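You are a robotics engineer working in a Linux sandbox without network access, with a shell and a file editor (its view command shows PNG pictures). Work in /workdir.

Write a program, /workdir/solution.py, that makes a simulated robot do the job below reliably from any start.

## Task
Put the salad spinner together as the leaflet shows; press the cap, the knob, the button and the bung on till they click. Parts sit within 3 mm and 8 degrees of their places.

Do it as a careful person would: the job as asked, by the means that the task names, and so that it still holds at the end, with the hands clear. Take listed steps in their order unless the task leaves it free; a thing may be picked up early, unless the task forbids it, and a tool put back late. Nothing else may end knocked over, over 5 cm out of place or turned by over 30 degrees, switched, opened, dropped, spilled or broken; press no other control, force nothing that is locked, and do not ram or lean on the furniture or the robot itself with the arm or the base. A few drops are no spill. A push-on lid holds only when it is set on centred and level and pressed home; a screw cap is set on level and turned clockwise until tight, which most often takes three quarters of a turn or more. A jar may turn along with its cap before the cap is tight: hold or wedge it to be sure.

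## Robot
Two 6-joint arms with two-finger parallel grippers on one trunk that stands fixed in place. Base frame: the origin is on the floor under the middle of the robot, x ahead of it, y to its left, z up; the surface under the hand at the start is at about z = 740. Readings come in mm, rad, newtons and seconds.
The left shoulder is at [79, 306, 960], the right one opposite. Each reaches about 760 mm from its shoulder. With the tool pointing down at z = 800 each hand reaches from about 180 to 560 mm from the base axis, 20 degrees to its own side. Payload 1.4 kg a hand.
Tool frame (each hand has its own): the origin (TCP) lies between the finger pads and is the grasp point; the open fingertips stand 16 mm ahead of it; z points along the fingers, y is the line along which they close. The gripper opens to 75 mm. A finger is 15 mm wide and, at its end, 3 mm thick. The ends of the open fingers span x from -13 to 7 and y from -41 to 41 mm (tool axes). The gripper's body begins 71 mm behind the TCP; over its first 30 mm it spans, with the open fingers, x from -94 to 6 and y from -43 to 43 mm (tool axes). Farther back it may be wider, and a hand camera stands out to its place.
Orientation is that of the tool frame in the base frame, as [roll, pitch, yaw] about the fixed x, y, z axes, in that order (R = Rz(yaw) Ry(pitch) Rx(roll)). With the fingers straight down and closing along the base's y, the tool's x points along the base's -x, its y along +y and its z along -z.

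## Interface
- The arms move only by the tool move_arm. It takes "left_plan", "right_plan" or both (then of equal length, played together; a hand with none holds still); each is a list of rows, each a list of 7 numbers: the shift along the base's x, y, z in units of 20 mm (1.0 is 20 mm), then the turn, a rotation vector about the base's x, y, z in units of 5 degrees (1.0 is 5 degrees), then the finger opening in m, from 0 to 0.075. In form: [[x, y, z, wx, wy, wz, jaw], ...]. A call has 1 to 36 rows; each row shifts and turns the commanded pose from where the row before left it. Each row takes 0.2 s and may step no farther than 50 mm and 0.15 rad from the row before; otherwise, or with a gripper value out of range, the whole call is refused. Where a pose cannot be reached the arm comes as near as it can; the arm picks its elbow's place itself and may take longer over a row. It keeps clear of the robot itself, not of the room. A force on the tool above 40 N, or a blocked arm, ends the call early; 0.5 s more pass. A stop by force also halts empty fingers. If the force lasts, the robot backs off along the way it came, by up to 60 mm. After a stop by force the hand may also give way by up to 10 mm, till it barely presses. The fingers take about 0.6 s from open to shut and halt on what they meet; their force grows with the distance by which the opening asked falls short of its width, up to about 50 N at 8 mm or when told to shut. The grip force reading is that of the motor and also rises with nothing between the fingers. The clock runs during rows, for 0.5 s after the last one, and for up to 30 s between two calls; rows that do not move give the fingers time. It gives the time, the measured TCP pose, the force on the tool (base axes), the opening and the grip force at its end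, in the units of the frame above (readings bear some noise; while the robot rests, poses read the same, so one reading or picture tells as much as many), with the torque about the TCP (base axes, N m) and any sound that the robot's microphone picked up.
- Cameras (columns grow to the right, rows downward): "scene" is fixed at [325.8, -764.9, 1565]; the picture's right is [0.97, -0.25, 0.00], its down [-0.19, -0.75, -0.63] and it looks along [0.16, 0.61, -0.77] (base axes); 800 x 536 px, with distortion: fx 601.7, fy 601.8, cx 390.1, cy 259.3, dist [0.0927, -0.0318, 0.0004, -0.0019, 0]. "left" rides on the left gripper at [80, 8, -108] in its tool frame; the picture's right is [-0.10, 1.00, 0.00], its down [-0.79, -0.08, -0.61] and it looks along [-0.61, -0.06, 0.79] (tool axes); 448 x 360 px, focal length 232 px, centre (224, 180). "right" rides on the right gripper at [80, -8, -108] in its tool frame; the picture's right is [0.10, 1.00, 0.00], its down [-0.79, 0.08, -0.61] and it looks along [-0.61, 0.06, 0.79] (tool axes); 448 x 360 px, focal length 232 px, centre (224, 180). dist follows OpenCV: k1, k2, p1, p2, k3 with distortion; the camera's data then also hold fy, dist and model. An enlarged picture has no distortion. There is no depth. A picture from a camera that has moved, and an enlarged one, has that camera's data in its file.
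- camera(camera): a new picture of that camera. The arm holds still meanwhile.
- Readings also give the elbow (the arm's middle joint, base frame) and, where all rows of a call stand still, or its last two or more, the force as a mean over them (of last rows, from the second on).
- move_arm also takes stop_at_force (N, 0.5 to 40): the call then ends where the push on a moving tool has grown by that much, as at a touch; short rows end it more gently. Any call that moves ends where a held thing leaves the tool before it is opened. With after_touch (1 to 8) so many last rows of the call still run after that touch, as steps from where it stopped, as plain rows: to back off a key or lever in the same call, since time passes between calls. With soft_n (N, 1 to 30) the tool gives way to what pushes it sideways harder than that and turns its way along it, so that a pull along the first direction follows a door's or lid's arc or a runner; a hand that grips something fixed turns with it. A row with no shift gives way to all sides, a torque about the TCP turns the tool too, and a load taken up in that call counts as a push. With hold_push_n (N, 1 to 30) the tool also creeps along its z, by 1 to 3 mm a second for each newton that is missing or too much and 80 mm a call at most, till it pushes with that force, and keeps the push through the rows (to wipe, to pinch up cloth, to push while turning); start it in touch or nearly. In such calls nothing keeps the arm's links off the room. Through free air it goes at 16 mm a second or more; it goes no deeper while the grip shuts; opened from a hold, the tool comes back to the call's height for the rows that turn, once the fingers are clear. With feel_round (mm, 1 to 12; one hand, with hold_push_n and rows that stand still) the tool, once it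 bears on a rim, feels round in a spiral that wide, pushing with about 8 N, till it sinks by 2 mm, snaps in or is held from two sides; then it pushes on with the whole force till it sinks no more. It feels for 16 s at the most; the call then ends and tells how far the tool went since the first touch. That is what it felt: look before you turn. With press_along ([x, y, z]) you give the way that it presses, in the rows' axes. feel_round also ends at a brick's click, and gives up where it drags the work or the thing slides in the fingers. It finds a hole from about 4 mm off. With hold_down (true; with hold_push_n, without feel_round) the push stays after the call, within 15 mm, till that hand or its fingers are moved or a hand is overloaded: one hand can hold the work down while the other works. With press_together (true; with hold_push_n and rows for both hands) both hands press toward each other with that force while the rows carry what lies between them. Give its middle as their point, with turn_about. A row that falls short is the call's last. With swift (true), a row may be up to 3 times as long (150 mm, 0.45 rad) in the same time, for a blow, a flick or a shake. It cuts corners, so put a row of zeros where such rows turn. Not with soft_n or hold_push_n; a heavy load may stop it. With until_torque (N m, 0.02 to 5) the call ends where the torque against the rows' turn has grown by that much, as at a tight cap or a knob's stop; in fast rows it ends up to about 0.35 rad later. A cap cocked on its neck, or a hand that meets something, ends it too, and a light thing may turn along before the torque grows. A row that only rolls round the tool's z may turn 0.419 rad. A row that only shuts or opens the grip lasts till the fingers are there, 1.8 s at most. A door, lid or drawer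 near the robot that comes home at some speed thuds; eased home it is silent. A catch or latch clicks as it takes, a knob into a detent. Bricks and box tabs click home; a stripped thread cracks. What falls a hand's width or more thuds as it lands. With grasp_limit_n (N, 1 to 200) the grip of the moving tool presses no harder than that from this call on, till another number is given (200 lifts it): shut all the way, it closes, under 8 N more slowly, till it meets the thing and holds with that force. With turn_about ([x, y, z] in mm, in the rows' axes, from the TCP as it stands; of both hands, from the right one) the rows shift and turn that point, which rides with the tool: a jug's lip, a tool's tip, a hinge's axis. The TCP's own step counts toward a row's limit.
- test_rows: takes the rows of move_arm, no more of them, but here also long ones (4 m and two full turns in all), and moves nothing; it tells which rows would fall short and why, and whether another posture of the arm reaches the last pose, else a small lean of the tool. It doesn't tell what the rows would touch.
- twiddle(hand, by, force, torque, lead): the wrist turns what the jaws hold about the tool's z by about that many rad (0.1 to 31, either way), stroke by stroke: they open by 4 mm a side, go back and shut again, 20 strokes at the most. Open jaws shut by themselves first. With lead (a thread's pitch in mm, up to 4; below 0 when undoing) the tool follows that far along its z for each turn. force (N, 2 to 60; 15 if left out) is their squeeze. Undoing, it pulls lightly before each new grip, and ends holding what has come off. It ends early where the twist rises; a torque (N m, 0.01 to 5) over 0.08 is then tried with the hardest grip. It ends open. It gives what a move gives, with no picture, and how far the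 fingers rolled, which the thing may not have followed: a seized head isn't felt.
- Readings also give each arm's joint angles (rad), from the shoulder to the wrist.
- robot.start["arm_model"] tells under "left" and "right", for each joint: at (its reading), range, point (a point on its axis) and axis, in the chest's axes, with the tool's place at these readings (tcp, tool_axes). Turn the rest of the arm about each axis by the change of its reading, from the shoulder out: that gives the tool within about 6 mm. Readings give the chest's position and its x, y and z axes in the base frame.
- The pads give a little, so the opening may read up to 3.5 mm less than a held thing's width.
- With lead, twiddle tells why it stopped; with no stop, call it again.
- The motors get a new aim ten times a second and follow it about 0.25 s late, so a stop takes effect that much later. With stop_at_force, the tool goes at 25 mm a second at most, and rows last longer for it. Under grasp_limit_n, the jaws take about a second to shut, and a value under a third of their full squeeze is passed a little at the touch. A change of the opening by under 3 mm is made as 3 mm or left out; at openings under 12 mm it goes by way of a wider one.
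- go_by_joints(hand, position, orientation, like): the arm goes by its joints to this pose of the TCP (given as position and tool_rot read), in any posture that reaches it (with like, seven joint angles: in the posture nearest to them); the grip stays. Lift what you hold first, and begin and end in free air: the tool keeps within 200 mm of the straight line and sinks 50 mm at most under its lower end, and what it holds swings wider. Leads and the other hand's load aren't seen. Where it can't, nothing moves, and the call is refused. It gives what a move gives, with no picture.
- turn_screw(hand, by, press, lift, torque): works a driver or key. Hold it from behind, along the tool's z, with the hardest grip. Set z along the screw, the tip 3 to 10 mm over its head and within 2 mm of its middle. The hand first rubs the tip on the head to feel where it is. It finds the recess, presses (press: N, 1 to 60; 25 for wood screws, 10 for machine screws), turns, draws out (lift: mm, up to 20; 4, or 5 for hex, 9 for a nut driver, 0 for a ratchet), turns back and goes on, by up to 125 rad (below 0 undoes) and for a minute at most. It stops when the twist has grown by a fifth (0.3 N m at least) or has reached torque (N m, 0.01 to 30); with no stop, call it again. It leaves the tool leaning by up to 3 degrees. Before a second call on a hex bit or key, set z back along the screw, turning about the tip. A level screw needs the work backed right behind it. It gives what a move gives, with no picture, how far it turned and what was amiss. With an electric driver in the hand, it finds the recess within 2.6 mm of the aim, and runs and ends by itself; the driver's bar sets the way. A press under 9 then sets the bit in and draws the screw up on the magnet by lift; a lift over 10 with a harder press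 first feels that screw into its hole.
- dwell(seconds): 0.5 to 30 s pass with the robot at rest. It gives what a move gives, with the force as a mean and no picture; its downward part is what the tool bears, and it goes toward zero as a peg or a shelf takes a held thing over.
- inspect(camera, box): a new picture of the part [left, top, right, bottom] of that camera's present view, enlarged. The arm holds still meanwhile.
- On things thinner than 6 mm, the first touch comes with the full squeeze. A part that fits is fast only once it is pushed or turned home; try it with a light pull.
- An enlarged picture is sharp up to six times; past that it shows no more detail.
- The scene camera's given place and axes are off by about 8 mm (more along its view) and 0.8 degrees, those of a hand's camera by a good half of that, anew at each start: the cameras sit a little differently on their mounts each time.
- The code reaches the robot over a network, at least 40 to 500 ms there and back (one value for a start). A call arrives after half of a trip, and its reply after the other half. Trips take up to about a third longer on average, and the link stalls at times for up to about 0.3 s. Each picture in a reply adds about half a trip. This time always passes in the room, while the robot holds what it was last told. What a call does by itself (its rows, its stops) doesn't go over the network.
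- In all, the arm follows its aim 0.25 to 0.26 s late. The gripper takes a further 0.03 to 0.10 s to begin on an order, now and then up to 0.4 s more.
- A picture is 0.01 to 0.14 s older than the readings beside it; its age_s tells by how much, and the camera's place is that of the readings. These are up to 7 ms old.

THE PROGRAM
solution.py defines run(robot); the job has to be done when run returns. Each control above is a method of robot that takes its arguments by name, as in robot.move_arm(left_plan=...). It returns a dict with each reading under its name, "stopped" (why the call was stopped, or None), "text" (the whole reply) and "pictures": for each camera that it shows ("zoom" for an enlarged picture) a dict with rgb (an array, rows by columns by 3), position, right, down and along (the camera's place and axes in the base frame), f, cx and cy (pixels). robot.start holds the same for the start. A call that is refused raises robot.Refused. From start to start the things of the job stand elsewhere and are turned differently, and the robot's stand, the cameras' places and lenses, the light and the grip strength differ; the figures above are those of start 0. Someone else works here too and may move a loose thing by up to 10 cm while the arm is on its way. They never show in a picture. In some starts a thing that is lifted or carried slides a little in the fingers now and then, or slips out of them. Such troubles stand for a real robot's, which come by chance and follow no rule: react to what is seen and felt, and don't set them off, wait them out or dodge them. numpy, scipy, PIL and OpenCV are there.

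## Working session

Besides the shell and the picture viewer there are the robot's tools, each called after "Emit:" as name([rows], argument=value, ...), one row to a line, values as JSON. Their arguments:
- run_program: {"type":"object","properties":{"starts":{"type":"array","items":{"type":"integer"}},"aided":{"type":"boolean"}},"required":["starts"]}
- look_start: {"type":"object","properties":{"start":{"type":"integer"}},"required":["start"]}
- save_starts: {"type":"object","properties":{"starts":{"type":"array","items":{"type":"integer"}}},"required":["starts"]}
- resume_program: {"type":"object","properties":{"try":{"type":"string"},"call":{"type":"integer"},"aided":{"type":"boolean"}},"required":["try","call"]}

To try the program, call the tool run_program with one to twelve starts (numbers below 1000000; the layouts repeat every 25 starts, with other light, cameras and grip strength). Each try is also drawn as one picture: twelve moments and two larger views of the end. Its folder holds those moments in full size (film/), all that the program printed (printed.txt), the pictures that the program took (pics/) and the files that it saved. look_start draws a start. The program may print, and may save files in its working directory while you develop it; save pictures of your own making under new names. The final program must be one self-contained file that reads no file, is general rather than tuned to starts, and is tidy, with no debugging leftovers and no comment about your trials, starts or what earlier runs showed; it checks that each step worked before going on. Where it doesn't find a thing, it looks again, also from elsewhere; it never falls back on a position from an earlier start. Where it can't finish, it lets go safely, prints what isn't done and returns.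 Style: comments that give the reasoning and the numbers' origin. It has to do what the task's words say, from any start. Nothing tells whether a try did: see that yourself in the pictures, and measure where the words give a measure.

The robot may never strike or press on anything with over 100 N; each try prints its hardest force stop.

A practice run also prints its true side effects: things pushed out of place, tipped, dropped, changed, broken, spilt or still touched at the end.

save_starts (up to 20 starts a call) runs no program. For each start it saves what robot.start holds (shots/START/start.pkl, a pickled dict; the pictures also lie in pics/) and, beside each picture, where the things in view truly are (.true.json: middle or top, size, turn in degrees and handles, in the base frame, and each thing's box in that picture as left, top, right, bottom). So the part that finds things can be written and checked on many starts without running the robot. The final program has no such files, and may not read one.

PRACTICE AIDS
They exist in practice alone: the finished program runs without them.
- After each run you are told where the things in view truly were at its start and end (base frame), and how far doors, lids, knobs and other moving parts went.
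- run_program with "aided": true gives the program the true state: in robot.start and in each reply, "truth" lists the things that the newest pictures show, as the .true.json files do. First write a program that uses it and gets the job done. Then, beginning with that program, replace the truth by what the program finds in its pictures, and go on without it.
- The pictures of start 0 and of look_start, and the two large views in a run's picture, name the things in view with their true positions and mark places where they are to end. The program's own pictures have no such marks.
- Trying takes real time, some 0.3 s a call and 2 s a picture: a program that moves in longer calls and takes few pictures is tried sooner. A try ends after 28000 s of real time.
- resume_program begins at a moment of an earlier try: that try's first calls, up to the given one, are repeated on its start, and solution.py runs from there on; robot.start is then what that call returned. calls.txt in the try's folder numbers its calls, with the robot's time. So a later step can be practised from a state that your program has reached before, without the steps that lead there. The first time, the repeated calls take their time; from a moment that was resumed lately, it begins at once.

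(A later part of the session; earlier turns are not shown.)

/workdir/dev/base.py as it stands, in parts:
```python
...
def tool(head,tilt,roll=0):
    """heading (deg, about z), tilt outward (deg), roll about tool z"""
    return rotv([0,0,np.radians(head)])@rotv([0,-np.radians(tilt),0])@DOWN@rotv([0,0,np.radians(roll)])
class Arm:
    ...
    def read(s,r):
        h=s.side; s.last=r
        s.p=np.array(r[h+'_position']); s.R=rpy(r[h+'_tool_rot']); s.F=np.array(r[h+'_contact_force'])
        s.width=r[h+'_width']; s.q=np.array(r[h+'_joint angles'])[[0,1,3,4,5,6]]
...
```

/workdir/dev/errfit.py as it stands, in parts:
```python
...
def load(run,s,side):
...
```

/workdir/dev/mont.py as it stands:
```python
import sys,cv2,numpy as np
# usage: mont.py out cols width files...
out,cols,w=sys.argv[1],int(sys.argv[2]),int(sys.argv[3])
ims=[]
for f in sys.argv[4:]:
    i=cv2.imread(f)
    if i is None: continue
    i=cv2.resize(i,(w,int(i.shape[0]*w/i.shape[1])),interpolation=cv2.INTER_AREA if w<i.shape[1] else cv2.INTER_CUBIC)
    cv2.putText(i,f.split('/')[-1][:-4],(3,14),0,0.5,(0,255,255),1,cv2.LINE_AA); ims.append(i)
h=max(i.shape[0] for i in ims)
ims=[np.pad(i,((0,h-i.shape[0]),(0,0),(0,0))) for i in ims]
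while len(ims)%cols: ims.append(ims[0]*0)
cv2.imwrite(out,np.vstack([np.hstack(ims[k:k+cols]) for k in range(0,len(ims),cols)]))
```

View /workdir/start0/pics/000_scene.png

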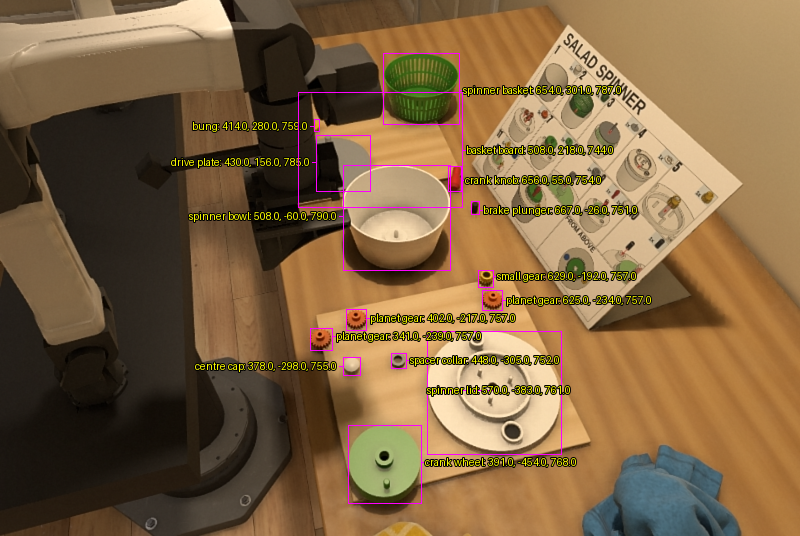

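View /workdir/tmp/leaf.png

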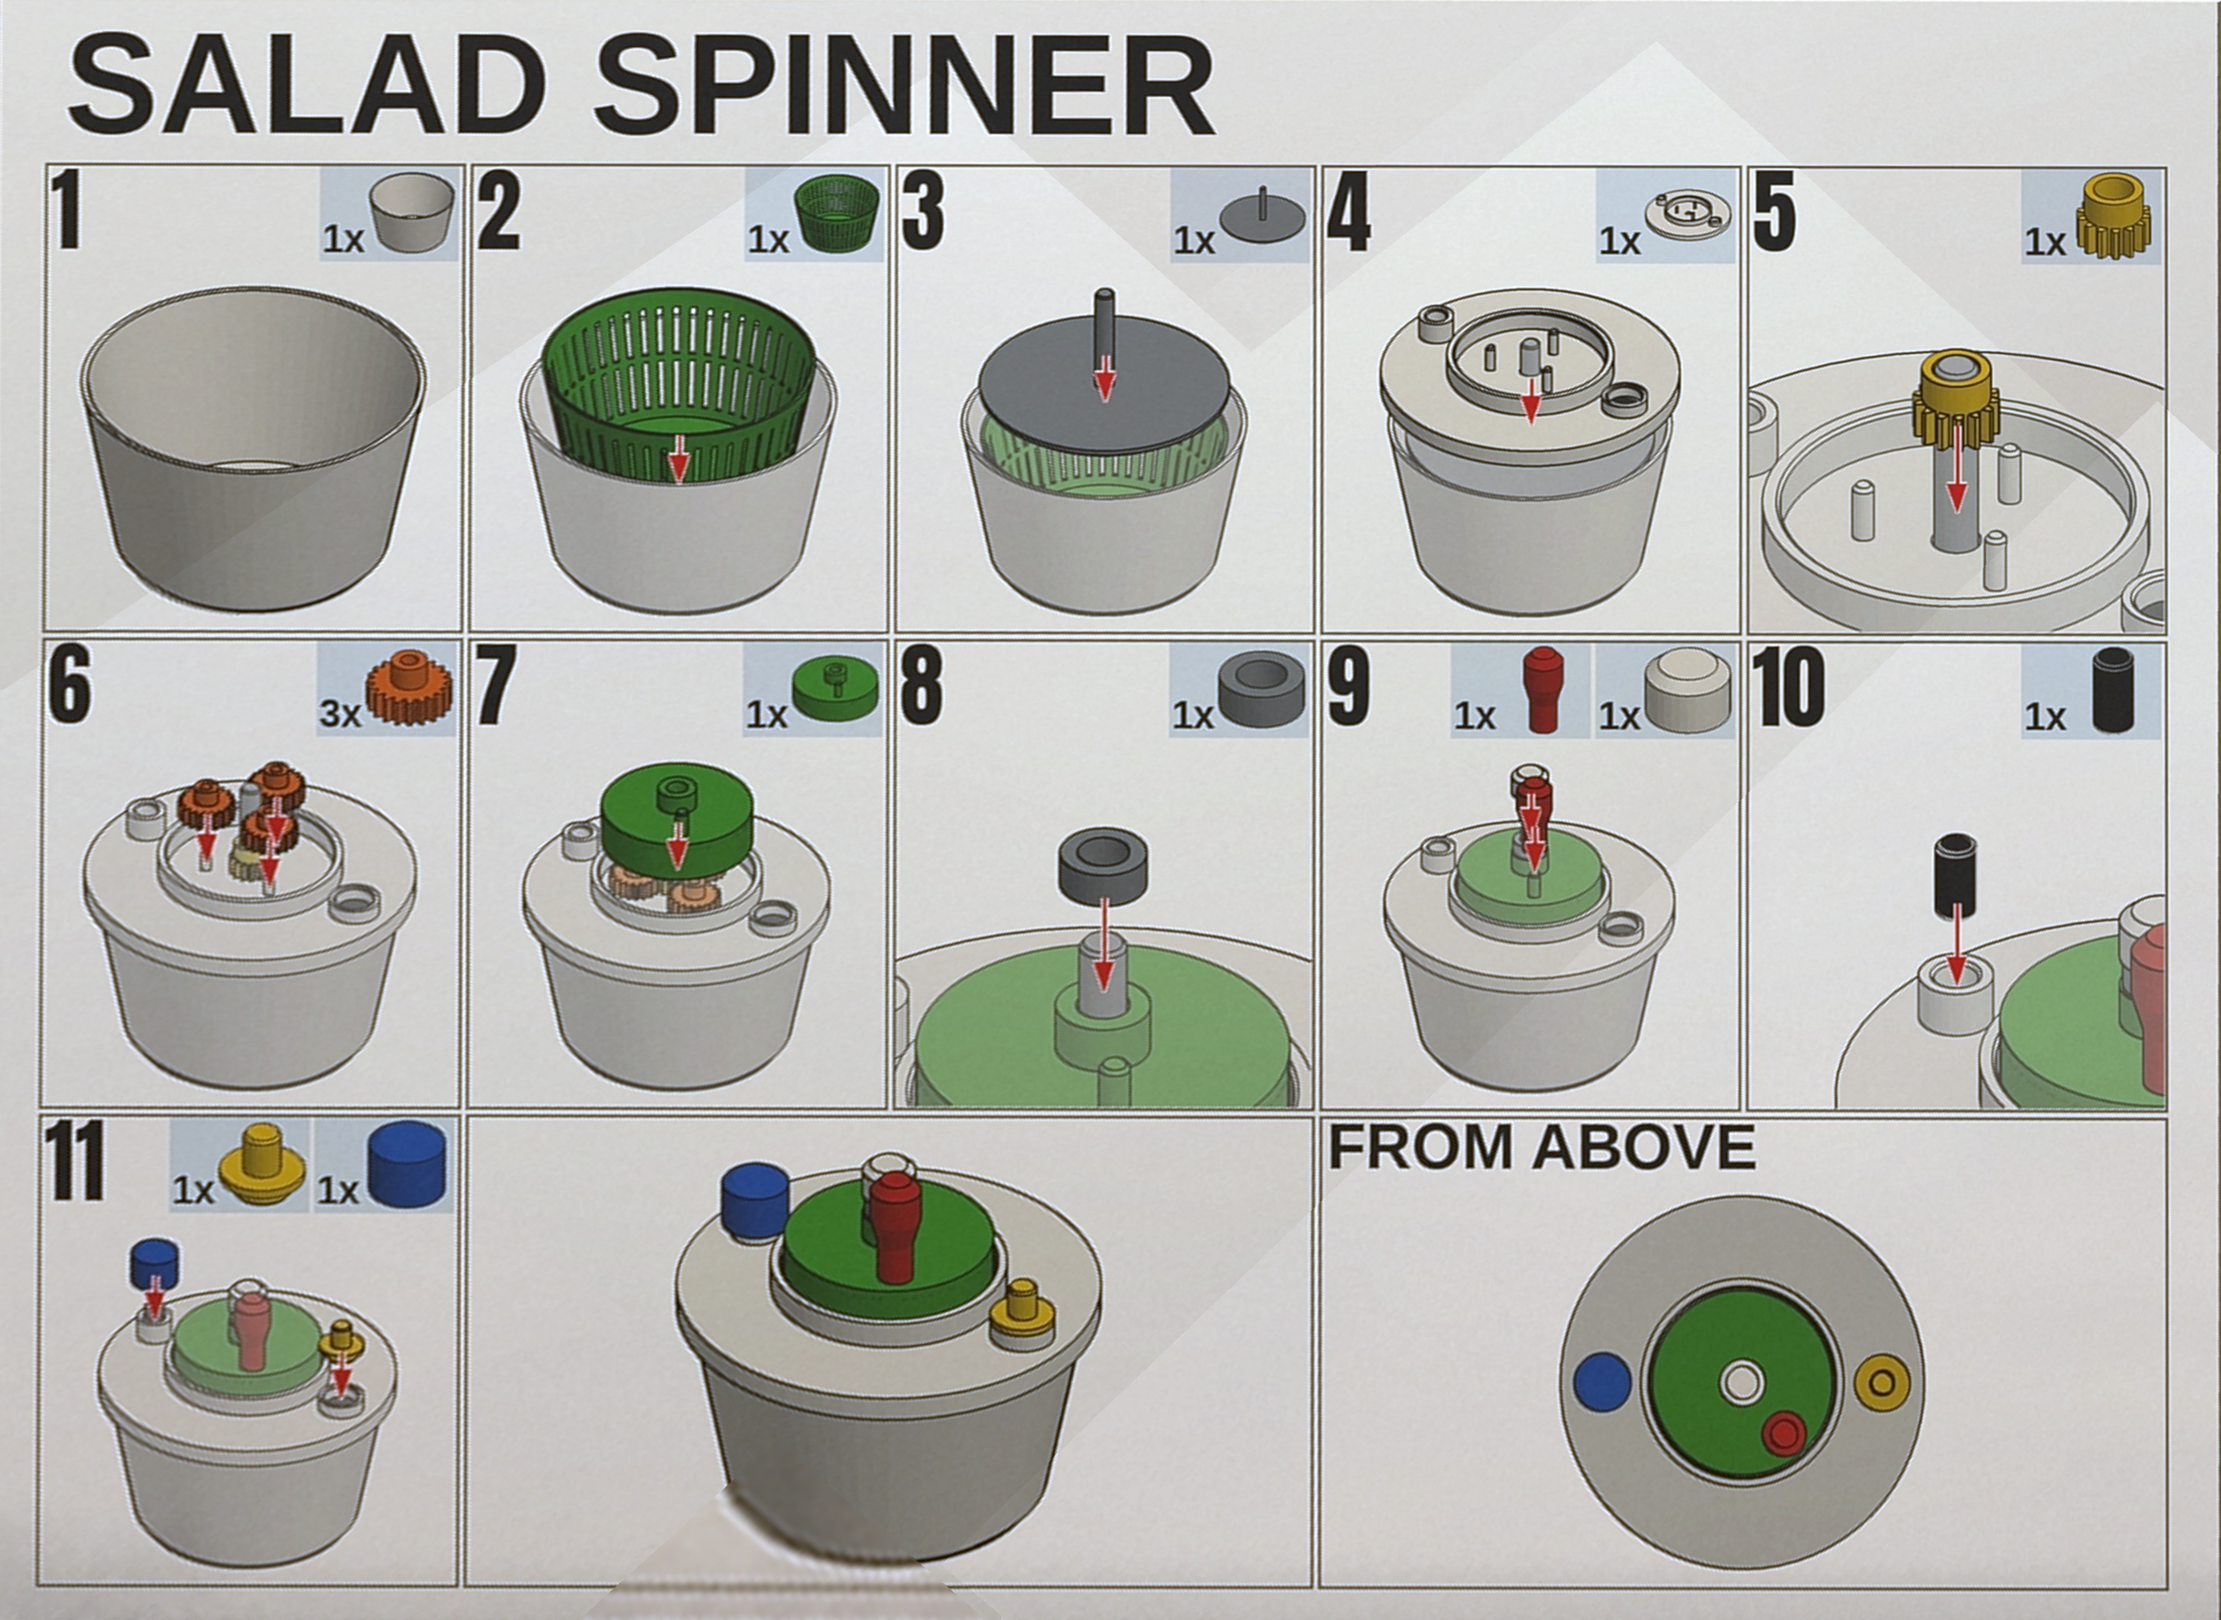

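```bash
cd /workdir; cat dev/fingerfit.py dev/errfit2.py dev/camfit.py; ls runs/006_start1 | head -80; cat solution.py
```

```text
import sys,glob,pickle,os; sys.path.insert(0,'/workdir/dev')
from vis import *
from base import rpy
np.set_printoptions(precision=2,suppress=True,linewidth=170)
P0=dict(t0=3.,t1=8.,z1=-8.7,t2=22.,z2=-40.,t3=26.,xb=-9.,xc=-70.,y0=0.,yb=0.,yc=0.,zb=16.,xa=6.)
def wire(p,w):
    L=[]
    for s in(1,-1):
        V=lambda x,y,z:np.array([x,s*(w/2+y),z])
        a=[V(6,p['t0'],16),V(6,p['t1'],p['z1']),V(6,p['t2'],p['z2']),V(6,p['t3'],-56)]
        b=[V(p['xa'],p['y0'],16),V(p['xb'],p['yb'],p['zb']),V(p['xc'],p['yc'],-55)]
        for A,B,n in((a[0],a[1],20),(a[1],a[2],24),(a[2],a[3],8),(b[0],b[1],8),(b[1],b[2],40),(b[0],a[0],2)):
            f=(np.arange(n)+1)[:,None]/(n+1); L.append(np.c_[A+f*(B-A),np.ones((n,1))*unit(B-A)])
    L=np.vstack(L); return L[:,:3],L[:,3:]
inst=[]
for run in('007_start26','007_start5','007_start30'):
    for side in('left','right'):
        vs=[]
        for f in [f'runs/{run}/fz_{side}{w}.pkl' for w in(75,40)]+sorted(glob.glob(f'runs/{run}/f_*{side}.pkl'))[:2]:
            d=pickle.load(open(f,'rb')); v=View(d); v.wd=d['width']; vs.append(v)
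        inst.append([vs,inv(v.T)@pose(d['p'],d['R'])])
for s in range(40):
    st=pickle.load(open(f'shots/{s}/start.pkl','rb'))
    for side in('left','right'):
        v=View(st['pictures'][side]); v.wd=st[side+'_width']; inst.append([[v],inv(v.T)@pose(st[side+'_position'],rpy(st[side+'_tool_rot']))])
M0=[i[1].copy() for i in inst]; print(inv(M0[0]),inv(M0[1]),inv(M0[8]))
p=dict(P0); keys=list(p); N=6*len(inst)+len(keys)
for it in inst:
    v=it[0][-1]; u,n,Pc=project(v,it[1],*wire(p,v.wd)); ok=inside(v,u,Pc); d,sc=shift_search(v,u[ok],n[ok],16,1.5)
    it[1]=pose([d[0]*130/v.f,d[1]*130/v.f,0])@it[1]
for reach in(4,4,4,3,3,2,2,1,1,1,1):
    H=np.zeros((N,N)); b=np.zeros(N); res=[]
    for i,(vs,M) in enumerate(inst):
        for v in vs:
            P,T=wire(p,v.wd); u,n,Pc=project(v,M,P,T); ok=inside(v,u,Pc); r=int(max(2,reach*v.f/200))
            d,w=find_edges(v,u,n,r,1.); w=w*ok/(1+(d/(r/2))**2)*(1 if len(vs)>1 else .3); res+=list(d[w>.5])
            g=np.c_[n,-(n*Pc[:,:2]).sum(1)/Pc[:,2]]*v.f/Pc[:,2:]; go=g@M[:3,:3]
            J=np.c_[g,np.cross(Pc,g),np.array([((wire(dict(p,**{k:p[k]+.01}),v.wd)[0]-P)*go).sum(1)/.01 for k in keys]).T]
            idx=list(range(6*i,6*i+6))+list(range(6*len(inst),N)); H[np.ix_(idx,idx)]+=J.T@(J*w[:,None])*4; b[idx]+=4*J.T@(w*d)
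        E=M0[i]@inv(M); pr=np.array([1/9]*3+[1/.005**2]*3); H[6*i:6*i+6,6*i:6*i+6]+=np.diag(pr); b[6*i:6*i+6]+=pr*np.r_[E[:3,3],logr(E[:3,:3])]
    H[6*len(inst):,6*len(inst):]+=np.eye(len(keys))*.5
    x=np.linalg.solve(H,b)
    for i,itm in enumerate(inst): itm[1]=pose(x[6*i:6*i+3],rotv(x[6*i+3:6*i+6]))@itm[1]
    for k,dx in zip(keys,x[6*len(inst):]): p[k]+=dx
print({k:round(float(v),2) for k,v in p.items()},np.std(res))
E=np.array([np.r_[inv(i[1])[:3,3]-inv(m)[:3,3],np.degrees(logr((inv(i[1])@m)[:3,:3]))] for i,m in zip(inst,M0)]); print(E[:6],E.mean(0),E.std(0),np.abs(E).max(0))
ims=[]
for k,j in((0,0),(3,1),(0,2),(3,3)):
    v=inst[k][0][j]; im=cv2.resize(v.rgb,None,fx=2,fy=2,interpolation=cv2.INTER_CUBIC)[...,::-1].copy(); im=(255*(im/255)**.6).astype(np.uint8)
    for q in (project(v,inst[k][1],*wire(p,v.wd))[0]+.5)*2-.5: cv2.circle(im,(int(q[0]*16),int(q[1]*16)),18,(255,0,255),-1,cv2.LINE_AA,4)
    ims.append(im)
cv2.imwrite('tmp/m.png',np.vstack([np.hstack(ims[:2]),np.hstack(ims[2:])]))
from errfit import *
def fit2(D,feat,base=20,show=False,sp=0.5,sr=0.1,brot=0):
    A=[];b=[];W=np.array([1/sp]*3+[57.3/sr]*3)
    for d in D:
        cols=[];pr=[]
        for j in range(6):
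            for f,s in feat(d,j): cols.append(d['J'][:,j]*f/57.3); pr.append(s)
        cam=d['R']@[80,0,-108]
        for k in range(3): cols.append(np.r_[d['R'][:,k],0,0,0]); pr.append(3)
        for k in range(3): cols.append(np.r_[np.cross(d['R'][:,k],-cam),d['R'][:,k]]/57.3); pr.append(.4)
        for k in range(3): cols.append(np.eye(6)[k]); pr.append(base)
        A.append(np.array(cols).T*W[:,None]); b.append(d['e']*W)
    A=np.vstack(A); b=np.concatenate(b); pr=np.array(pr); w=np.ones(len(b))
    for it in range(6):
        x=np.linalg.solve(A.T@(A*w[:,None])+np.diag(1/pr**2),A.T@(w*b)); r=(b-A@x); w=np.repeat(1/(1+(np.linalg.norm(r.reshape(-1,6),axis=1)/6)**4),6)
    r=r.reshape(-1,6)/W*[1,1,1,57.3,57.3,57.3]; ok=w[::6]>.3
    if show: print(x[:-9].reshape(6,-1).T,x[-9:])
    return r[ok].std(0),(~ok).sum()
q0=np.array([0,.5,1.5,.8,1.57,0])
M=dict(off=lambda d,j:[(1,5)],offg=lambda d,j:[(1,5),(d['g'][j],1)],offb=lambda d,j:[(1,5),(d['sg'][j],.3)],offgb=lambda d,j:[(1,5),(d['g'][j],1),(d['sg'][j],.3)],
  linb=lambda d,j:[(1,5),(d['q'][j]-q0[j],5),(d['sg'][j],.3)],all=lambda d,j:[(1,5),(d['q'][j]-q0[j],5),(d['g'][j],1),(d['sg'][j],.3)])
for run,s in(('runs/007_start26',26),('runs/007_start5',5),('runs/007_start30',30)):
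    for side in('left','right'):
        D=load(run,s,side); print(run,side)
        for nm,ft in M.items():
            if nm in('off','offgb','all'): print(nm,*fit2(D,ft,show=nm=='offgb'))
import sys,glob,pickle; sys.path.insert(0,'/workdir/dev')
from vis import *
import shapes0
SHP={k:shapes0.make(k) for k in shapes0.PAR}
def truth_pose(t):
    c=np.array(t['centre']); h=t['size'][2]
    return pose([c[0],c[1],t['foot_top_z'][0]],rotv([0,0,np.radians(t['yaw'])]))
def scene_of(truth): return [(t['name'],SHP[t['name']],truth_pose(t)) for t in truth if t['name'] in SHP and not t['tilt']]
def gather(v,Tc,scene,px=4):
    out=[]
    for i,(nm,sh,T) in enumerate(scene):
        M=inv(Tc)@T
        if M[2,3]<30: continue
        P,Tn,N,rim=sh.edges(inv(M)[:3,3],px*np.linalg.norm(M[:3,3])/v.f)
        W=put(T,P); ok=np.ones(len(P),bool)
        for j,(n2,s2,T2) in enumerate(scene):
            if j!=i and s2.radius>40: ok&=~s2.blocks(put(inv(T2),W),put(inv(T2),Tc[:3,3]))
        out.append((W[ok],Tn[ok]@T[:3,:3].T))
    W,Tn=(np.concatenate(k) for k in zip(*out))
    u,n,Pc=project(v,inv(Tc),W,Tn); ok=inside(v,u,Pc)
    dark=v.mask[np.clip(u[:,1],0,v.h-1).astype(int),np.clip(u[:,0],0,v.w-1).astype(int)]
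    ok&=~dark
    return u[ok],n[ok],Pc[ok]
def fitcam(v,Tc,scene,reach=30):
    Tc=Tc.copy()
    u,n,Pc=gather(v,Tc,scene); 
    best=None
    for roll in(-4,-2,0,2,4):
        T1=Tc@pose(R=rotv([0,0,np.radians(roll)])); u,n,Pc=gather(v,T1,scene)
        near=np.linalg.norm(u-v.c,axis=1)<170
        d,sc=shift_search(v,u[near],n[near],reach,2.)
        if best is None or sc>best[0]: best=(sc,T1@pose(R=rotv([d[1]/v.f*.9,-d[0]/v.f*.9,0])))
    Tc=best[1]
    for r,sig in[(8,1.5)]*3+[(5,1.)]*3+[(3,.7)]*3+[(2,.7)]*2:
        u,n,Pc=gather(v,Tc,scene); d,w=find_edges(v,u,n,r,sig)
        g=np.c_[n,-(n*Pc[:,:2]).sum(1)/Pc[:,2]]*v.f/Pc[:,2:]; J=np.c_[g,np.cross(Pc,g)]; x=np.zeros(6)
        for k in range(4):
            e=d-J@x; ww=w/(1+(e/(r/5))**2); H=J.T@(J*ww[:,None])+np.diag([1e-2]*3+[100]*3); x=np.linalg.solve(H,J.T@(ww*d))
        Tc=Tc@inv(pose(x[:3],rotv(x[3:])))
    return Tc,np.mean((np.abs(e)<0.7)&(w>.4)),len(u),H
if __name__=='__main__':
    import os,ba
    np.set_printoptions(precision=1,suppress=True,linewidth=170)
    run=sys.argv[1]; res={}
    for f in sorted(glob.glob(run+'/w_*.pkl'),key=os.path.getmtime):
        d=pickle.load(open(f,'rb')); v=View(d); v.mask=ba.fingermask(v,d); sc=scene_of(d['truth'])
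        Tc,q,n,H=fitcam(v,v.T,sc); res[f]=(Tc,q,H)
        Tt=pose(d['p'],d['R']); E=Tc@inv(v.T)@Tt
        print(os.path.basename(f)[2:-4].ljust(20),'%.2f'%q,n,'dtcp',E[:3,3]-d['p'],'dRtool',np.degrees(logr(d['R'].T@E[:3,:3])),'q',np.degrees(d['q']))
        if 0: cv2.imwrite(f[:-4]+'_fit.png',draw(v,[(s,inv(Tc)@T) for _,s,T in sc]))
    pickle.dump(res,open(run+'/cams.pkl','wb'))
b_brake_button13_0.png
b_brake_button13_1.png
b_brake_plunger10_0.png
b_brake_plunger10_1.png
b_bung14_0.png
b_bung14_1.png
b_centre_cap11_0.png
b_centre_cap11_1.png
b_crank_knob12_0.png
b_crank_knob12_1.png
b_crank_wheel8_0.png
b_crank_wheel8_1.png
b_drive_plate2_0.png
b_drive_plate2_1.png
b_planet_gear5_0.png
b_planet_gear5_1.png
b_planet_gear6_0.png
b_planet_gear6_1.png
b_planet_gear7_0.png
b_planet_gear7_1.png
b_small_gear4_0.png
b_small_gear4_1.png
b_spacer_collar9_0.png
b_spacer_collar9_1.png
b_spinner_basket1_0.png
b_spinner_basket1_1.png
b_spinner_bowl0_0.png
b_spinner_bowl0_1.png
b_spinner_lid3_0.png
b_spinner_lid3_1.png
calls.txt
cams.pkl
film
film.png
pics
printed.txt
solution.py
w_brake_button13_0.pkl
w_brake_button13_0.png
w_brake_button13_0_fit.png
w_brake_button13_1.pkl
w_brake_button13_1.png
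w_brake_button13_1_fit.png
w_brake_plunger10_0.pkl
w_brake_plunger10_0.png
w_brake_plunger10_0_fit.png
w_brake_plunger10_1.pkl
w_brake_plunger10_1.png
w_brake_plunger10_1_fit.png
w_bung14_0.pkl
w_bung14_0.png
w_bung14_0_fit.png
w_bung14_1.pkl
w_bung14_1.png
w_bung14_1_fit.png
w_centre_cap11_0.pkl
w_centre_cap11_0.png
w_centre_cap11_0_fit.png
w_centre_cap11_1.pkl
w_centre_cap11_1.png
w_centre_cap11_1_fit.png
w_crank_knob12_0.pkl
w_crank_knob12_0.png
w_crank_knob12_0_fit.png
w_crank_knob12_1.pkl
w_crank_knob12_1.png
w_crank_knob12_1_fit.png
w_crank_wheel8_0.pkl
w_crank_wheel8_0.png
w_crank_wheel8_0_fit.png
w_crank_wheel8_1.pkl
w_crank_wheel8_1.png
w_crank_wheel8_1_fit.png
w_drive_plate2_0.pkl
w_drive_plate2_0.png
w_drive_plate2_0_fit.png
w_drive_plate2_1.pkl
w_drive_plate2_1.png
w_drive_plate2_1_fit.png
w_planet_gear5_0.pkl
import sys; sys.path.insert(0,'/workdir/dev')
from base import *
def run(robot):
    A={'left':Arm(robot,'left'),'right':Arm(robot,'right')}
    T=robot.start['truth']; rng=np.random.default_rng(int(abs(robot.start['left_position'][0])*10))
    big=[np.array(t['centre']) for t in T if t['name'] in('spinner bowl','spinner lid','spinner basket','drive plate')]
    n=0
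    def shot(a,tag='w'):
        nonlocal n
        r=robot.camera(camera=a.side); n+=1
        save(f'{tag}_{n:03d}{a.side}',r['pictures'][a.side],p=a.p,R=a.R,q=a.q,truth=T,width=a.width,side=a.side,cp=a.cp,cR=a.cR,F=a.F)
    for side,a in A.items():
        s=1 if side=='left' else -1
        o=A['right' if s>0 else 'left']; o.go([230,-s*480,980],tool(-s*35,10))
        for w in (75,40,10):
            a.go(jaw=w,hold=3); shot(a,'f')
            save(f'fz_{side}{w}',robot.inspect(camera=side,box=[140,110,308,245])['pictures']['zoom'],p=a.p,R=a.R,width=a.width)
        a.go(jaw=75)
        k=0
        while k<22:
            P=big[rng.integers(len(big))]+rng.normal(0,30,3)*[1,1,0]
            if s*(P[1]-big[0][1])<-60: continue
            p,R=viewpose(side,P,rng.uniform(220,340),radial(side,P)+rng.uniform(-70,70),rng.uniform(-10,45),rng.uniform(15,40))
            cam=p+R@[80,0,-108]
            if p[2]<875 or cam[2]<880 or p[0]>600 or cam[0]<200 or s*p[1]<-120: continue
            w=logr(R@a.cR.T)
            if min(margin(side,a.cp+(p-a.cp)*f,rotv(w*f)@a.cR) for f in np.linspace(.1,1,10))<0.05: continue
            t=robot.test_rows(**{side+'_plan':[list((p-a.cp)/20)+list(np.degrees(w)/5)+[0.075]]})['text']
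            if 'short' in t: print(p,t); continue
            r=a.go(p,R,hold=3); a.say(); shot(a); k+=1
            if 'short' in r['text']: print(r['text'])
            if k%4==0:
                for d in([0,4,0],[0,-4,0],[0,0,4],[0,0,-4],[4,0,0],[-4,0,0]):
                    a.go(a.cp+d,hold=1); shot(a)
        print(t)
        a.go([330,s*330,950],tool(0,10))
    a=A['left']; a.go([330,330,950],tool(0,10)); r=a.go([150,330,830],tool(0,30)); print(r['text']); print(list(r))
    r=a.go([330,330,950],tool(0,10)); a.say()
```

```bash
cd /workdir; python3 - <<'E'
import json,glob,numpy as np
print(open('shots/3/pics/000_scene.true.json').read()[:200]) if glob.glob('shots/3/pics/000_scene.true.json') else print(glob.glob('shots/3/*/*'))
for s in range(25):
    th={}
    for k in (s,s+25):
        for f in glob.glob(f'shots/{k}/pics/*.true.json'):
            for t in json.load(open(f))['things']:
                th[(t['name'],round(t['centre'][0]/20),round(t['centre'][1]/20))]=t
        if th: break
    o=[]
    for t in th.values():
        c=np.array(t['centre']); dl=np.hypot(c[0]-60,c[1]-300); dr=np.hypot(c[0]-60,c[1]+300)
        if t['name']=='spinner bowl': o.insert(0,f"bowl({c[0]:.0f},{c[1]:.0f}) L{dl:.0f} R{dr:.0f} |")
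        elif t['name']=='crank knob': o.append(f"knob({c[0]:.0f},{c[1]:.0f}) y{t['yaw']} {min(dl,dr):.0f}")
        elif min(dl,dr)>590 and 'board' not in t['name'] and 'napkin' not in t['name']: o.append(f"{t['name'].split()[-1]}({c[0]:.0f},{c[1]:.0f}) {min(dl,dr):.0f}")
    print(s,len(th),' '.join(o))
print([t for t in th.values() if t['name'] in('crank knob','gear board','crank wheel')])
E
```

```text
{"time_s": 0.0, "things": [{"name": "spinner bowl", "centre": [543.0, 30.0, 790.0], "size": [180.0, 180.0, 100.0], "yaw": -2.0, "tilt": 0, "foot_top_z": [740.0, 840.0], "box": [314, 171, 429, 284]}, {
0 16 bowl(508,-60) L575 R508 | basket(654,301) 594 plunger(667,-26) 666 knob(656,55) y-27.0 644
1 16 bowl(508,40) L518 R562 | plunger(623,69) 609 knob(638,160) y-140.0 595
2 16 bowl(408,-10) L466 R453 | knob(530,51) y105.0 532
3 16 bowl(543,30) L553 R585 | gear(666,-164) 621 plunger(682,92) 656 knob(579,174) y7.0 534
4 16 bowl(489,-68) L565 R488 | knob(529,27) y92.0 543
5 16 bowl(508,40) L518 R562 | knob(641,70) y35.0 625
6 16 bowl(458,-10) L504 R492 | knob(632,69) y-28.0 617
7 16 bowl(520,39) L529 R571 | gear(637,-100) 611 knob(653,80) y-103.0 632
8 16 bowl(458,-10) L504 R492 | plunger(633,71) 617 knob(583,66) y134.0 573
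9 16 bowl(528,45) L533 R581 | gear(628,-103) 601 gear(643,-151) 602 knob(654,179) y-152.0 606
10 16 bowl(508,-60) L575 R508 | gear(701,-232) 645 knob(604,77) y162.0 588
11 16 bowl(508,-110) L607 R487 | gear(671,-274) 612 plunger(645,-80) 625 knob(666,-55) y145.0 654
12 16 bowl(528,-111) L623 R505 | knob(607,54) y178.0 600
13 16 bowl(508,20) L528 R551 | gear(673,-135) 635 plunger(649,65) 634 knob(649,122) y103.0 615
14 16 bowl(529,50) L531 R585 | gear(620,-109) 592 knob(669,189) y-63.0 619
15 16 bowl(508,140) L476 R628 | basket(665,466) 627 gear(638,-28) 639 gear(597,-42) 596 plunger(661,199) 609 knob(608,284) y-78.0 548
16 16 bowl(508,40) L518 R562 | basket(652,366) 596 gear(658,-114) 626 plunger(672,202) 620 knob(657,120) y-44.0 624
17 16 bowl(508,140) L476 R628 | gear(630,-39) 627 gear(598,17) 608 knob(689,209) y-15.0 636
18 16 bowl(469,-62) L546 R473 | knob(591,88) y68.0 572
19 16 bowl(458,-10) L504 R492 | plunger(596,12) 608 knob(617,86) y57.0 597
20 16 bowl(510,42) L519 R565 | gear(648,-99) 621 plunger(630,84) 610 knob(632,118) y-30.0 600
21 16 bowl(510,33) L523 R560 | basket(646,408) 596 gear(668,-93) 642 plunger(638,80) 618 knob(592,177) y-104.0 546
22 16 bowl(408,-10) L466 R453 | knob(465,110) y-139.0 447
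23 16 bowl(522,240) L466 R711 | basket(586,580) 596 plunger(655,361) 598 knob(555,391) y-35.0 503
24 16 bowl(508,-60) L575 R508 | gear(726,-345) 668 plunger(661,36) 656 knob(664,-22) y-160.0 665
[{'name': 'crank wheel', 'centre': [349.0, -439.0, 768.0], 'size': [94.0, 94.0, 41.0], 'yaw': -82.0, 'tilt': 0, 'foot_top_z': [748.0, 789.0]}, {'name': 'crank knob', 'centre': [664.0, -22.0, 751.0], 'size': [23.0, 23.0, 49.0], 'yaw': -160.0, 'tilt': 83, 'foot_top_z': [737.0, 765.0], 'box': [55, 250, 65, 258]}, {'name': 'gear board', 'centre': [508.0, -338.0, 744.0], 'size': [300.0, 335.0, 8.0], 'yaw': -90.0, 'tilt': 0, 'foot_top_z': [740.0, 748.0]}]
```

```bash
cd /workdir; cat dev/errfit.py | head -30; python3 dev/errfit2.py 2>&1 | tail -70; python3 - <<'E'
import pickle,numpy as np
for s in (0,7,33):
    st=pickle.load(open(f'/workdir/shots/{s}/start.pkl','rb'))
    m=st['arm_model']['left']; print(m['point'][:2],m['range'][0],st['chest position'])
    p=st['pictures']['left']; print({k:(v if k!='rgb' else 0) for k,v in p.items()})
E
```

```text
import sys,glob,pickle,os; sys.path.insert(0,'/workdir/dev')
from vis import *
from base import Arm
np.set_printoptions(precision=2,suppress=True,linewidth=190)
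def grav(a,q):
    # torque about each joint from rough masses
    R=np.eye(3); t=np.zeros(3); A=[];P=[];M=[]
    com=[(a.pt[1],0),((a.pt[1]+a.pt[2])/2,1.4),((a.pt[2]+a.pt[3])/2,1.0),(a.pt[3]*.5+a.pt[5]*.5,.45),(a.pt[5],.4),(a.tcp*.3+a.pt[5]*.7,.6)]
    for i in range(6):
        A.append(R@a.ax[i]); P.append(R@a.pt[i]+t)
        Ri=rotv(a.ax[i]*(q[i]-a.at[i])); t=t+R@(a.pt[i]-Ri@a.pt[i]); R=R@Ri; M.append(R@com[i][0]+t)
    return np.array([sum(np.cross(M[k]-P[i],[0,0,-9.81e-3*com[k][1]])@A[i] for k in range(i,6)) for i in range(6)])
def load(run,s,side):
    cams=pickle.load(open(run+'/cams.pkl','rb')); a=Arm(None,side,pickle.load(open(f'shots/{s}/start.pkl','rb'))); out=[]; last=a.at; sg=np.zeros(6)
    for f in sorted(cams):
        if side not in f: continue
        d=pickle.load(open(f,'rb')); Tc,qq,H=cams[f]; v=View(d); q=d['q']
        sg=np.where(np.abs(q-last)>0.0025,np.sign(q-last),sg); last=q
        if qq<0.6: continue
        p,R,J=a.fk(q); E=Tc@inv(v.T)@pose(d['p'],d['R'])
        e=np.r_[E[:3,3]-d['p'],logr(E[:3,:3]@d['R'].T)]
        out.append(dict(q=q,J=J,e=e,R=d['R'],p=d['p'],g=grav(a,q),sg=sg.copy(),fk=np.r_[d['p']-p,np.degrees(logr(d['R']@R.T))],F=d['F'],lag=d['cp']-d['p']))
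    return out
def fit(D,feat,show=False,sp=0.5,sr=0.1):
    A=[];b=[];W=np.array([1/sp]*3+[57.3/sr]*3)
    for d in D:
        cols=[];pr=[]
        for j in range(6):
            for f,s in feat(d,j): cols.append(d['J'][:,j]*f/57.3); pr.append(s)
        cam=d['R']@[80,0,-108]
runs/007_start26 left
off [0.61 0.95 1.05 0.21 0.22 0.16] 12
[[-0.1  -0.66 -0.65  4.13 -0.2  -1.19]
 [ 0.    0.09  0.12  0.49 -0.79  0.01]
 [-0.1   0.01  0.03  0.01  0.03 -0.13]] [-1.47  0.32 -3.61 -0.33 -0.75 -0.05 16.87 -1.22 -8.29]
offgb [0.48 0.59 0.73 0.17 0.2  0.14] 7
all [0.59 0.56 0.69 0.14 0.15 0.11] 7
runs/007_start26 right
off [0.51 0.9  0.64 0.11 0.1  0.15] 0
[[-0.33 -0.73 -0.73 -1.96 -1.37  2.34]
 [ 0.    0.05  0.06  0.22  0.24 -0.04]
 [-0.07 -0.01  0.03  0.02 -0.09 -0.08]] [  3.98   4.36  -3.65   0.16  -0.17  -0.15 -10.16  -4.33  -2.74]
offgb [0.45 0.66 0.52 0.12 0.1  0.09] 0
all [0.44 0.64 0.5  0.12 0.09 0.09] 0
runs/007_start5 left
off [0.58 0.94 0.66 0.24 0.12 0.15] 0
[[-0.15 -0.5  -0.86 -0.69 -0.46 -0.72]
 [ 0.    0.04  0.22  0.14  0.49  0.  ]
 [-0.08 -0.03  0.02  0.01 -0.16 -0.04]] [-6.26  0.66  1.06 -0.1  -0.3  -0.02 -2.64 -0.32 -0.94]
offgb [0.56 0.84 0.6  0.15 0.13 0.12] 0
all [0.56 0.86 0.55 0.15 0.13 0.11] 0
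runs/007_start5 right
off [0.36 0.85 0.71 0.19 0.12 0.15] 2
[[-0.04 -0.33 -2.55 -1.82  0.42 -0.2 ]
 [ 0.    0.03  0.56  0.06  0.4  -0.01]
 [-0.07 -0.04  0.01  0.   -0.12 -0.07]] [ 0.48 -2.43 -2.83 -0.09  0.25  0.1  -7.83  2.33  1.82]
offgb [0.33 0.65 0.45 0.14 0.1  0.11] 2
all [0.34 0.64 0.42 0.14 0.1  0.09] 2
runs/007_start30 left
off [0.72 0.97 0.9  0.23 0.16 0.19] 1
[[-0.01 -0.71 -0.14 -0.34 -0.48 -0.72]
 [ 0.    0.06  0.04  0.1   0.67  0.01]
 [-0.1  -0.01  0.03 -0.03 -0.11 -0.02]] [ 3.89 -0.73 -9.52 -0.19  0.2   0.03 -0.67  0.48 -3.3 ]
offgb [0.69 0.83 0.84 0.18 0.16 0.18] 1
all [0.54 0.78 0.86 0.18 0.13 0.14] 3
runs/007_start30 right
off [0.36 0.91 0.64 0.21 0.12 0.16] 2
[[-0.02 -0.51 -1.61 -1.73  0.42 -0.35]
 [ 0.    0.04  0.33  0.36 -0.12 -0.01]
 [-0.06 -0.02  0.02  0.01 -0.16 -0.07]] [-1.89  0.68  5.11  0.34 -0.12 -0.02 -5.49  1.36  1.33]
offgb [0.37 0.72 0.53 0.15 0.11 0.11] 2
all [0.41 0.69 0.5  0.15 0.11 0.11] 2
[[60.0, 300.0, -40.9], [79.1, 306.0, 0.0]] [-2.58309, 3.01942] [0.0, -0.1, 960.0]
{'position': array([ 220.5,  397.6, 1091.7]), 'right': array([0.0879, 0.9961, 0.0048]), 'down': array([ 0.7941, -0.0731,  0.6033]), 'along': array([ 0.6014, -0.0492, -0.7974]), 'f': 232.5, 'cx': 224.0, 'cy': 180.0, 'age_s': 0.047, 'rgb': 0}
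[[60.0, 300.0, -40.9], [77.9, 308.9, 0.0]] [-2.58309, 3.01942] [0.0, -0.2, 960.1]
{'position': array([ 199. ,  438.7, 1092.5]), 'right': array([0.0877, 0.9961, 0.0066]), 'down': array([ 0.7918, -0.0737,  0.6064]), 'along': array([ 0.6045, -0.0479, -0.7951]), 'f': 232.5, 'cx': 224.0, 'cy': 180.0, 'age_s': 0.112, 'rgb': 0}
[[60.0, 300.0, -40.9], [78.5, 307.5, 0.0]] [-2.58309, 3.01942] [0.2, 0.1, 960.0]
{'position': array([ 209.4,  419.1, 1091.6]), 'right': array([0.0902, 0.9959, 0.0012]), 'down': array([ 0.7948, -0.0727,  0.6026]), 'along': array([ 0.6002, -0.0534, -0.798 ]), 'f': 232.5, 'cx': 224.0, 'cy': 180.0, 'age_s': 0.073, 'rgb': 0}
```

```bash
cd /workdir; ls runs/007_start26/film | head -20; python3 dev/mont.py tmp/m.png 3 660 $(ls runs/007_start5/film/* | head -12 | sed -n '2p;4p;6p;8p;10p;12p')
```

```text
00_0s.png
01_17s.png
02_45s.png
03_64s.png
04_87s.png
05_107s.png
06_135s.png
07_159s.png
08_199s.png
09_243s.png
10_306s.png
11_342s.png
```

View /workdir/tmp/m.png

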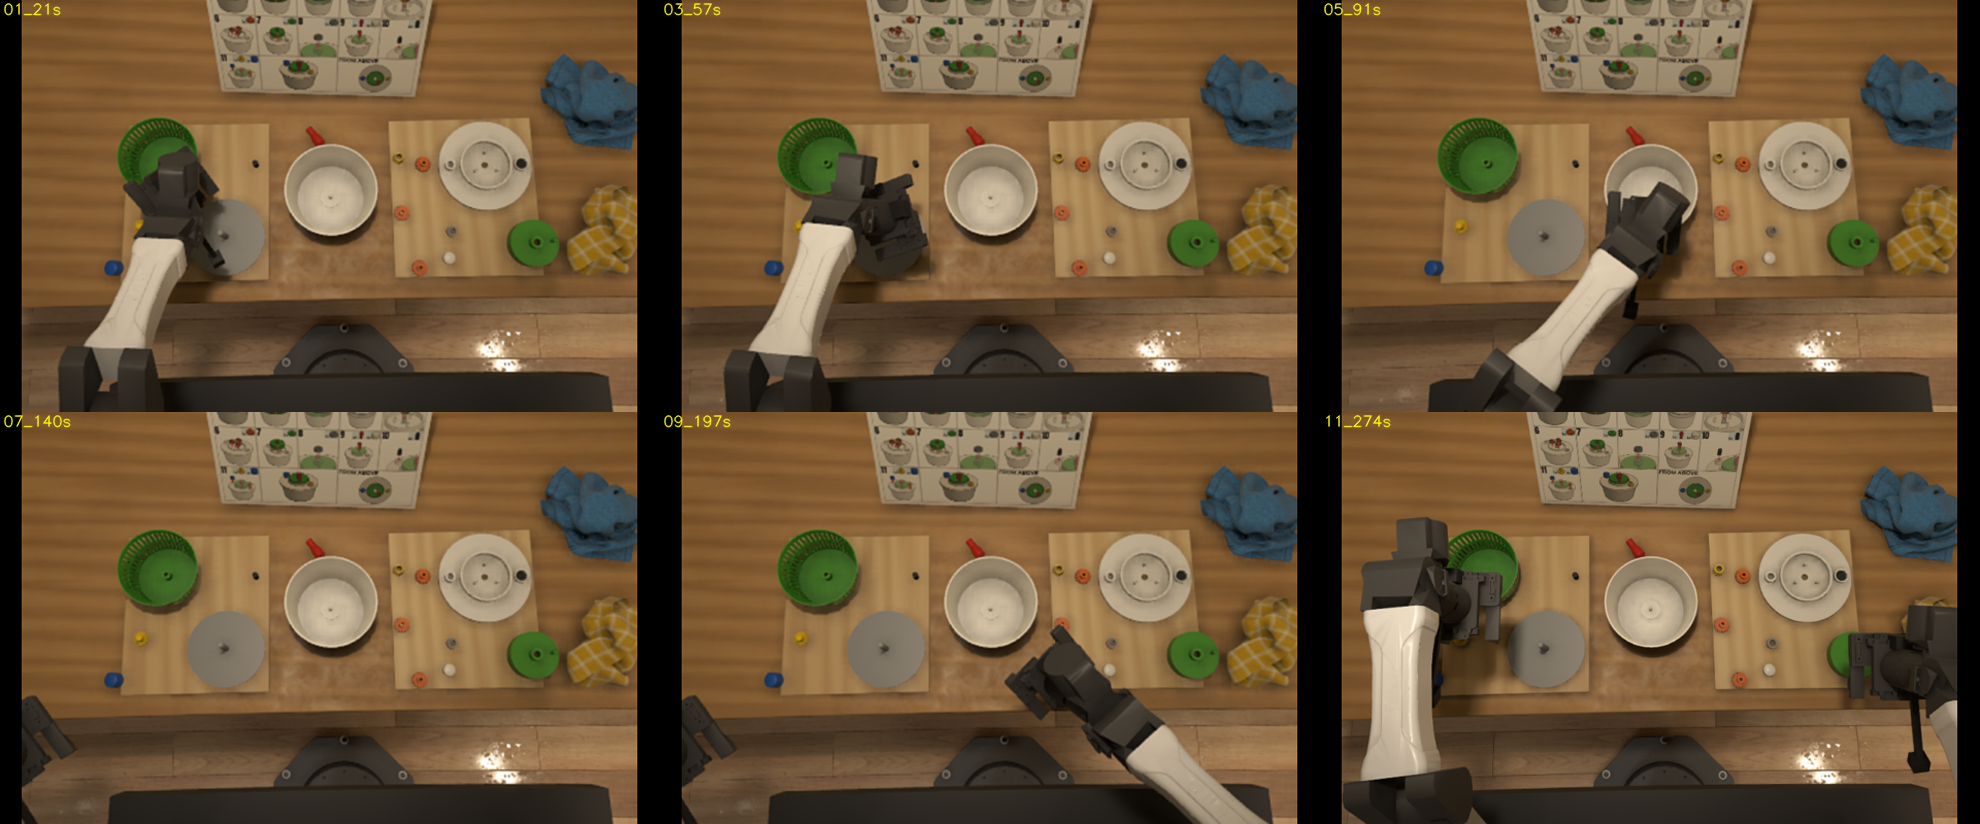

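```bash
mkdir -p /workdir/src && cd /workdir && cat > src/10_geometry.py <<'E'
import functools
import itertools

import cv2
import numpy as np
from scipy.spatial import ConvexHull
from scipy.spatial.transform import Rotation

# ======================================================================================
# Poses (4 x 4 matrices; mm and rad) and the arms' kinematics
# ======================================================================================

UP = np.array([0.0, 0.0, 1.0])
DEG = np.pi / 180


class Trouble(Exception):
    """A step did not work out; the caller may try again."""


def norm(v):
    return np.linalg.norm(v, axis=-1)


def unit(v):
    v = np.asarray(v, float)
    return v / (norm(v)[..., None] + 1e-12)


def wrap(angle):
    return (angle + np.pi) % (2 * np.pi) - np.pi


def skew(v):
    return np.array([[0, -v[2], v[1]], [v[2], 0, -v[0]], [-v[1], v[0], 0]])


def rotation(vector):
    return cv2.Rodrigues(np.array(vector, float))[0]


def rotation_vector(R):
    return Rotation.from_matrix(R).as_rotvec()


def pose(position=(0, 0, 0), R=None):
    T = np.eye(4)
    T[:3, 3] = position
    if R is not None:
        T[:3, :3] = R
    return T


def about(axis, angle):
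    """The pose, or stack of poses, that turns about axis 0, 1 or 2."""
    T = np.tile(np.eye(4), np.shape(angle) + (1, 1))
    i, j = (axis + 1) % 3, (axis + 2) % 3
    T[..., i, i] = T[..., j, j] = np.cos(angle)
    T[..., j, i] = np.sin(angle)
    T[..., i, j] = -np.sin(angle)
    return T


def inverse(T):
    return np.linalg.inv(T)


def put(T, points):
    return np.asarray(points, float) @ T[:3, :3].T + T[:3, 3]


def raised(T, height):
    return pose(UP * height) @ T


def nudged(T, step):
    """T shifted by step[:3] and turned about its own origin by step[3:]."""
    return pose(T[:3, 3] + step[:3], rotation(step[3:]) @ T[:3, :3])


def step_to(goal, T):
    """The step that nudges T into goal."""
    return np.r_[goal[:3, 3] - T[:3, 3], rotation_vector(goal[:3, :3] @ T[:3, :3].T)]


def lever(offset):
    """Carries a small motion (shift, turn) of a body over to the point at this offset."""
    A = np.eye(6)
    A[:3, 3:] = -skew(offset)
    return A


def both(R):
    """Turns the shift and the turn of a small motion into other axes."""
    return np.kron(np.eye(2), R)


def tilt_of(T):
    return np.arccos(np.clip(T[2, 2], -1, 1))


def yaw_of(T):
    return np.arctan2(T[1, 0], T[0, 0])


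def towards(axis):
    """The shortest turn that takes the z axis into this one."""
    side = np.cross(UP, axis)
    side = unit(side) if norm(side) > 1e-6 else np.array([1.0, 0, 0])
    return rotation(side * np.arccos(np.clip(axis[2], -1, 1)))


def leaning(heading, lean):
    """A tool that points down, leaning with its fingers along heading, the camera behind."""
    return about(2, heading) @ about(1, np.pi - lean)


# Lengths and ranges are those of robot.start["arm_model"]. The joints as counted here:
# azimuth, shoulder, elbow bend, wrist pitch, wrist swing, roll.
ARM_BASE = {"left": np.array([60.0, 300, 960]), "right": np.array([60.0, -300, 960])}
SHOULDER_OUT, UPPER_ARM, FOREARM, FOREARM_KINK, WRIST_LINK = 20.0, 264.0, 252.2, 0.2402, 74.0
TCP_FROM_WRIST = np.array([44.0, 0, 165.5])
# The least bend keeps the arm 5 mm short of straight, where it could not correct its reach.
JOINT_LOW = np.array([-2.0, -1.536, 0.28, -1.536, -1.3, -2.059])
JOINT_HIGH = np.array([2.0, 2.059, 2.81, 1.536, 1.3, 2.059])


def joints_for(side, T):
    """Joint angles for a tool pose or a stack of them; the bend is 0 beyond reach."""
    wrist = T[..., :3, 3] - T[..., :3, :3] @ TCP_FROM_WRIST - ARM_BASE[side]
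    azimuth = np.arctan2(wrist[..., 1], wrist[..., 0])
    local = about(2, -azimuth) @ T
    pitch = np.arctan2(local[..., 0, 2], local[..., 2, 2]) % (2 * np.pi)
    swing = -np.arcsin(np.clip(local[..., 1, 2], -1, 1))
    roll = np.arctan2(local[..., 1, 0], local[..., 1, 1])
    out = norm(wrist[..., :2]) - SHOULDER_OUT - WRIST_LINK * np.sin(pitch)
    up = wrist[..., 2] - WRIST_LINK * np.cos(pitch)
    cosine = (out ** 2 + up ** 2 - UPPER_ARM ** 2 - FOREARM ** 2) / (2 * UPPER_ARM * FOREARM)
    bend = np.arccos(np.clip(cosine, -1, 1))
    shoulder = np.arctan2(out, up) - np.arctan2(FOREARM * np.sin(bend),
                                                UPPER_ARM + FOREARM * np.cos(bend))
    return np.stack([azimuth, shoulder, bend, pitch - shoulder - bend - FOREARM_KINK, swing, roll], -1)


def links_at(side, q):
    """The frames after each of the six joints, and last the tool's."""
    T, frames = pose(ARM_BASE[side]), []
    offsets = [(0, 0, 0), (SHOULDER_OUT, 0, 0), UP * UPPER_ARM, UP * FOREARM, UP * WRIST_LINK, (0, 0, 0)]
    for offset, axis, angle in zip(offsets, (2, 1, 1, 1, 0, 2), q + [0, 0, 0, FOREARM_KINK, 0, 0]):
        T = T @ pose(offset) @ about(axis, angle)
        frames.append(T)
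    return frames + [T @ pose(TCP_FROM_WRIST)]


def tool_at(side, q):
    return links_at(side, q)[-1]


def joint_effects(side, q):
    """The tool's small motion (shift, turn) for each joint's."""
    *links, tool = links_at(side, q)
    axes = np.array([T[:3, axis] for T, axis in zip(links, (2, 1, 1, 1, 0, 2))])
    return np.c_[np.cross(axes, tool[:3, 3] - np.array(links)[:, :3, 3]), axes].T
E
python3 - <<'E'
import sys; sys.path.insert(0,'/workdir/dev')
exec(open('/workdir/src/10_geometry.py').read())
import pickle,glob
np.set_printoptions(precision=3,suppress=True)
for f in sorted(glob.glob('/workdir/runs/007_start5/w_*.pkl'))[::20]:
    d=pickle.load(open(f,'rb')); T=pose(d['p'],d['R']); q=joints_for(d['side'],T)
    print(d['side'],q,d['q'],np.abs(step_to(tool_at(d['side'],q),T)).max())
E
```

```text
left [-0.057  0.235  1.437  1.255 -0.002  0.245] [ 0.058  0.236  1.674  1.258  1.573 -0.244] 1.1368683772161603e-13
left [-0.132  0.374  1.51   0.84   0.426  1.147] [ 0.131  0.374  1.749  0.843  1.145 -1.148] 1.1368683772161603e-13
left [-0.328  0.45   1.184  1.298 -0.044  0.982] [ 0.328  0.449  1.422  1.3    1.616 -0.981] 1.1368683772161603e-13
right [0.331 0.738 0.789 1.168 0.401 1.095] [0.332 0.738 1.028 1.173 1.972 1.096] 1.1368683772161603e-13
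right [ 0.098  0.552  1.231  0.815 -0.004 -0.008] [ 0.098  0.55   1.471  0.819  1.567 -0.007] 1.7053025658242404e-13
right [0.277 0.376 1.47  0.776 0.316 0.822] [0.278 0.374 1.71  0.778 1.887 0.822] 2.842170943040401e-14
```

```bash
cd /workdir; python3 dev/mont.py tmp/m.png 4 448 runs/006_start1/z_{small_gear4,planet_gear5,crank_knob12,centre_cap11,brake_button13,bung14,spacer_collar9,brake_plunger10}_{0,1}.png
```

```text
(no output)
```

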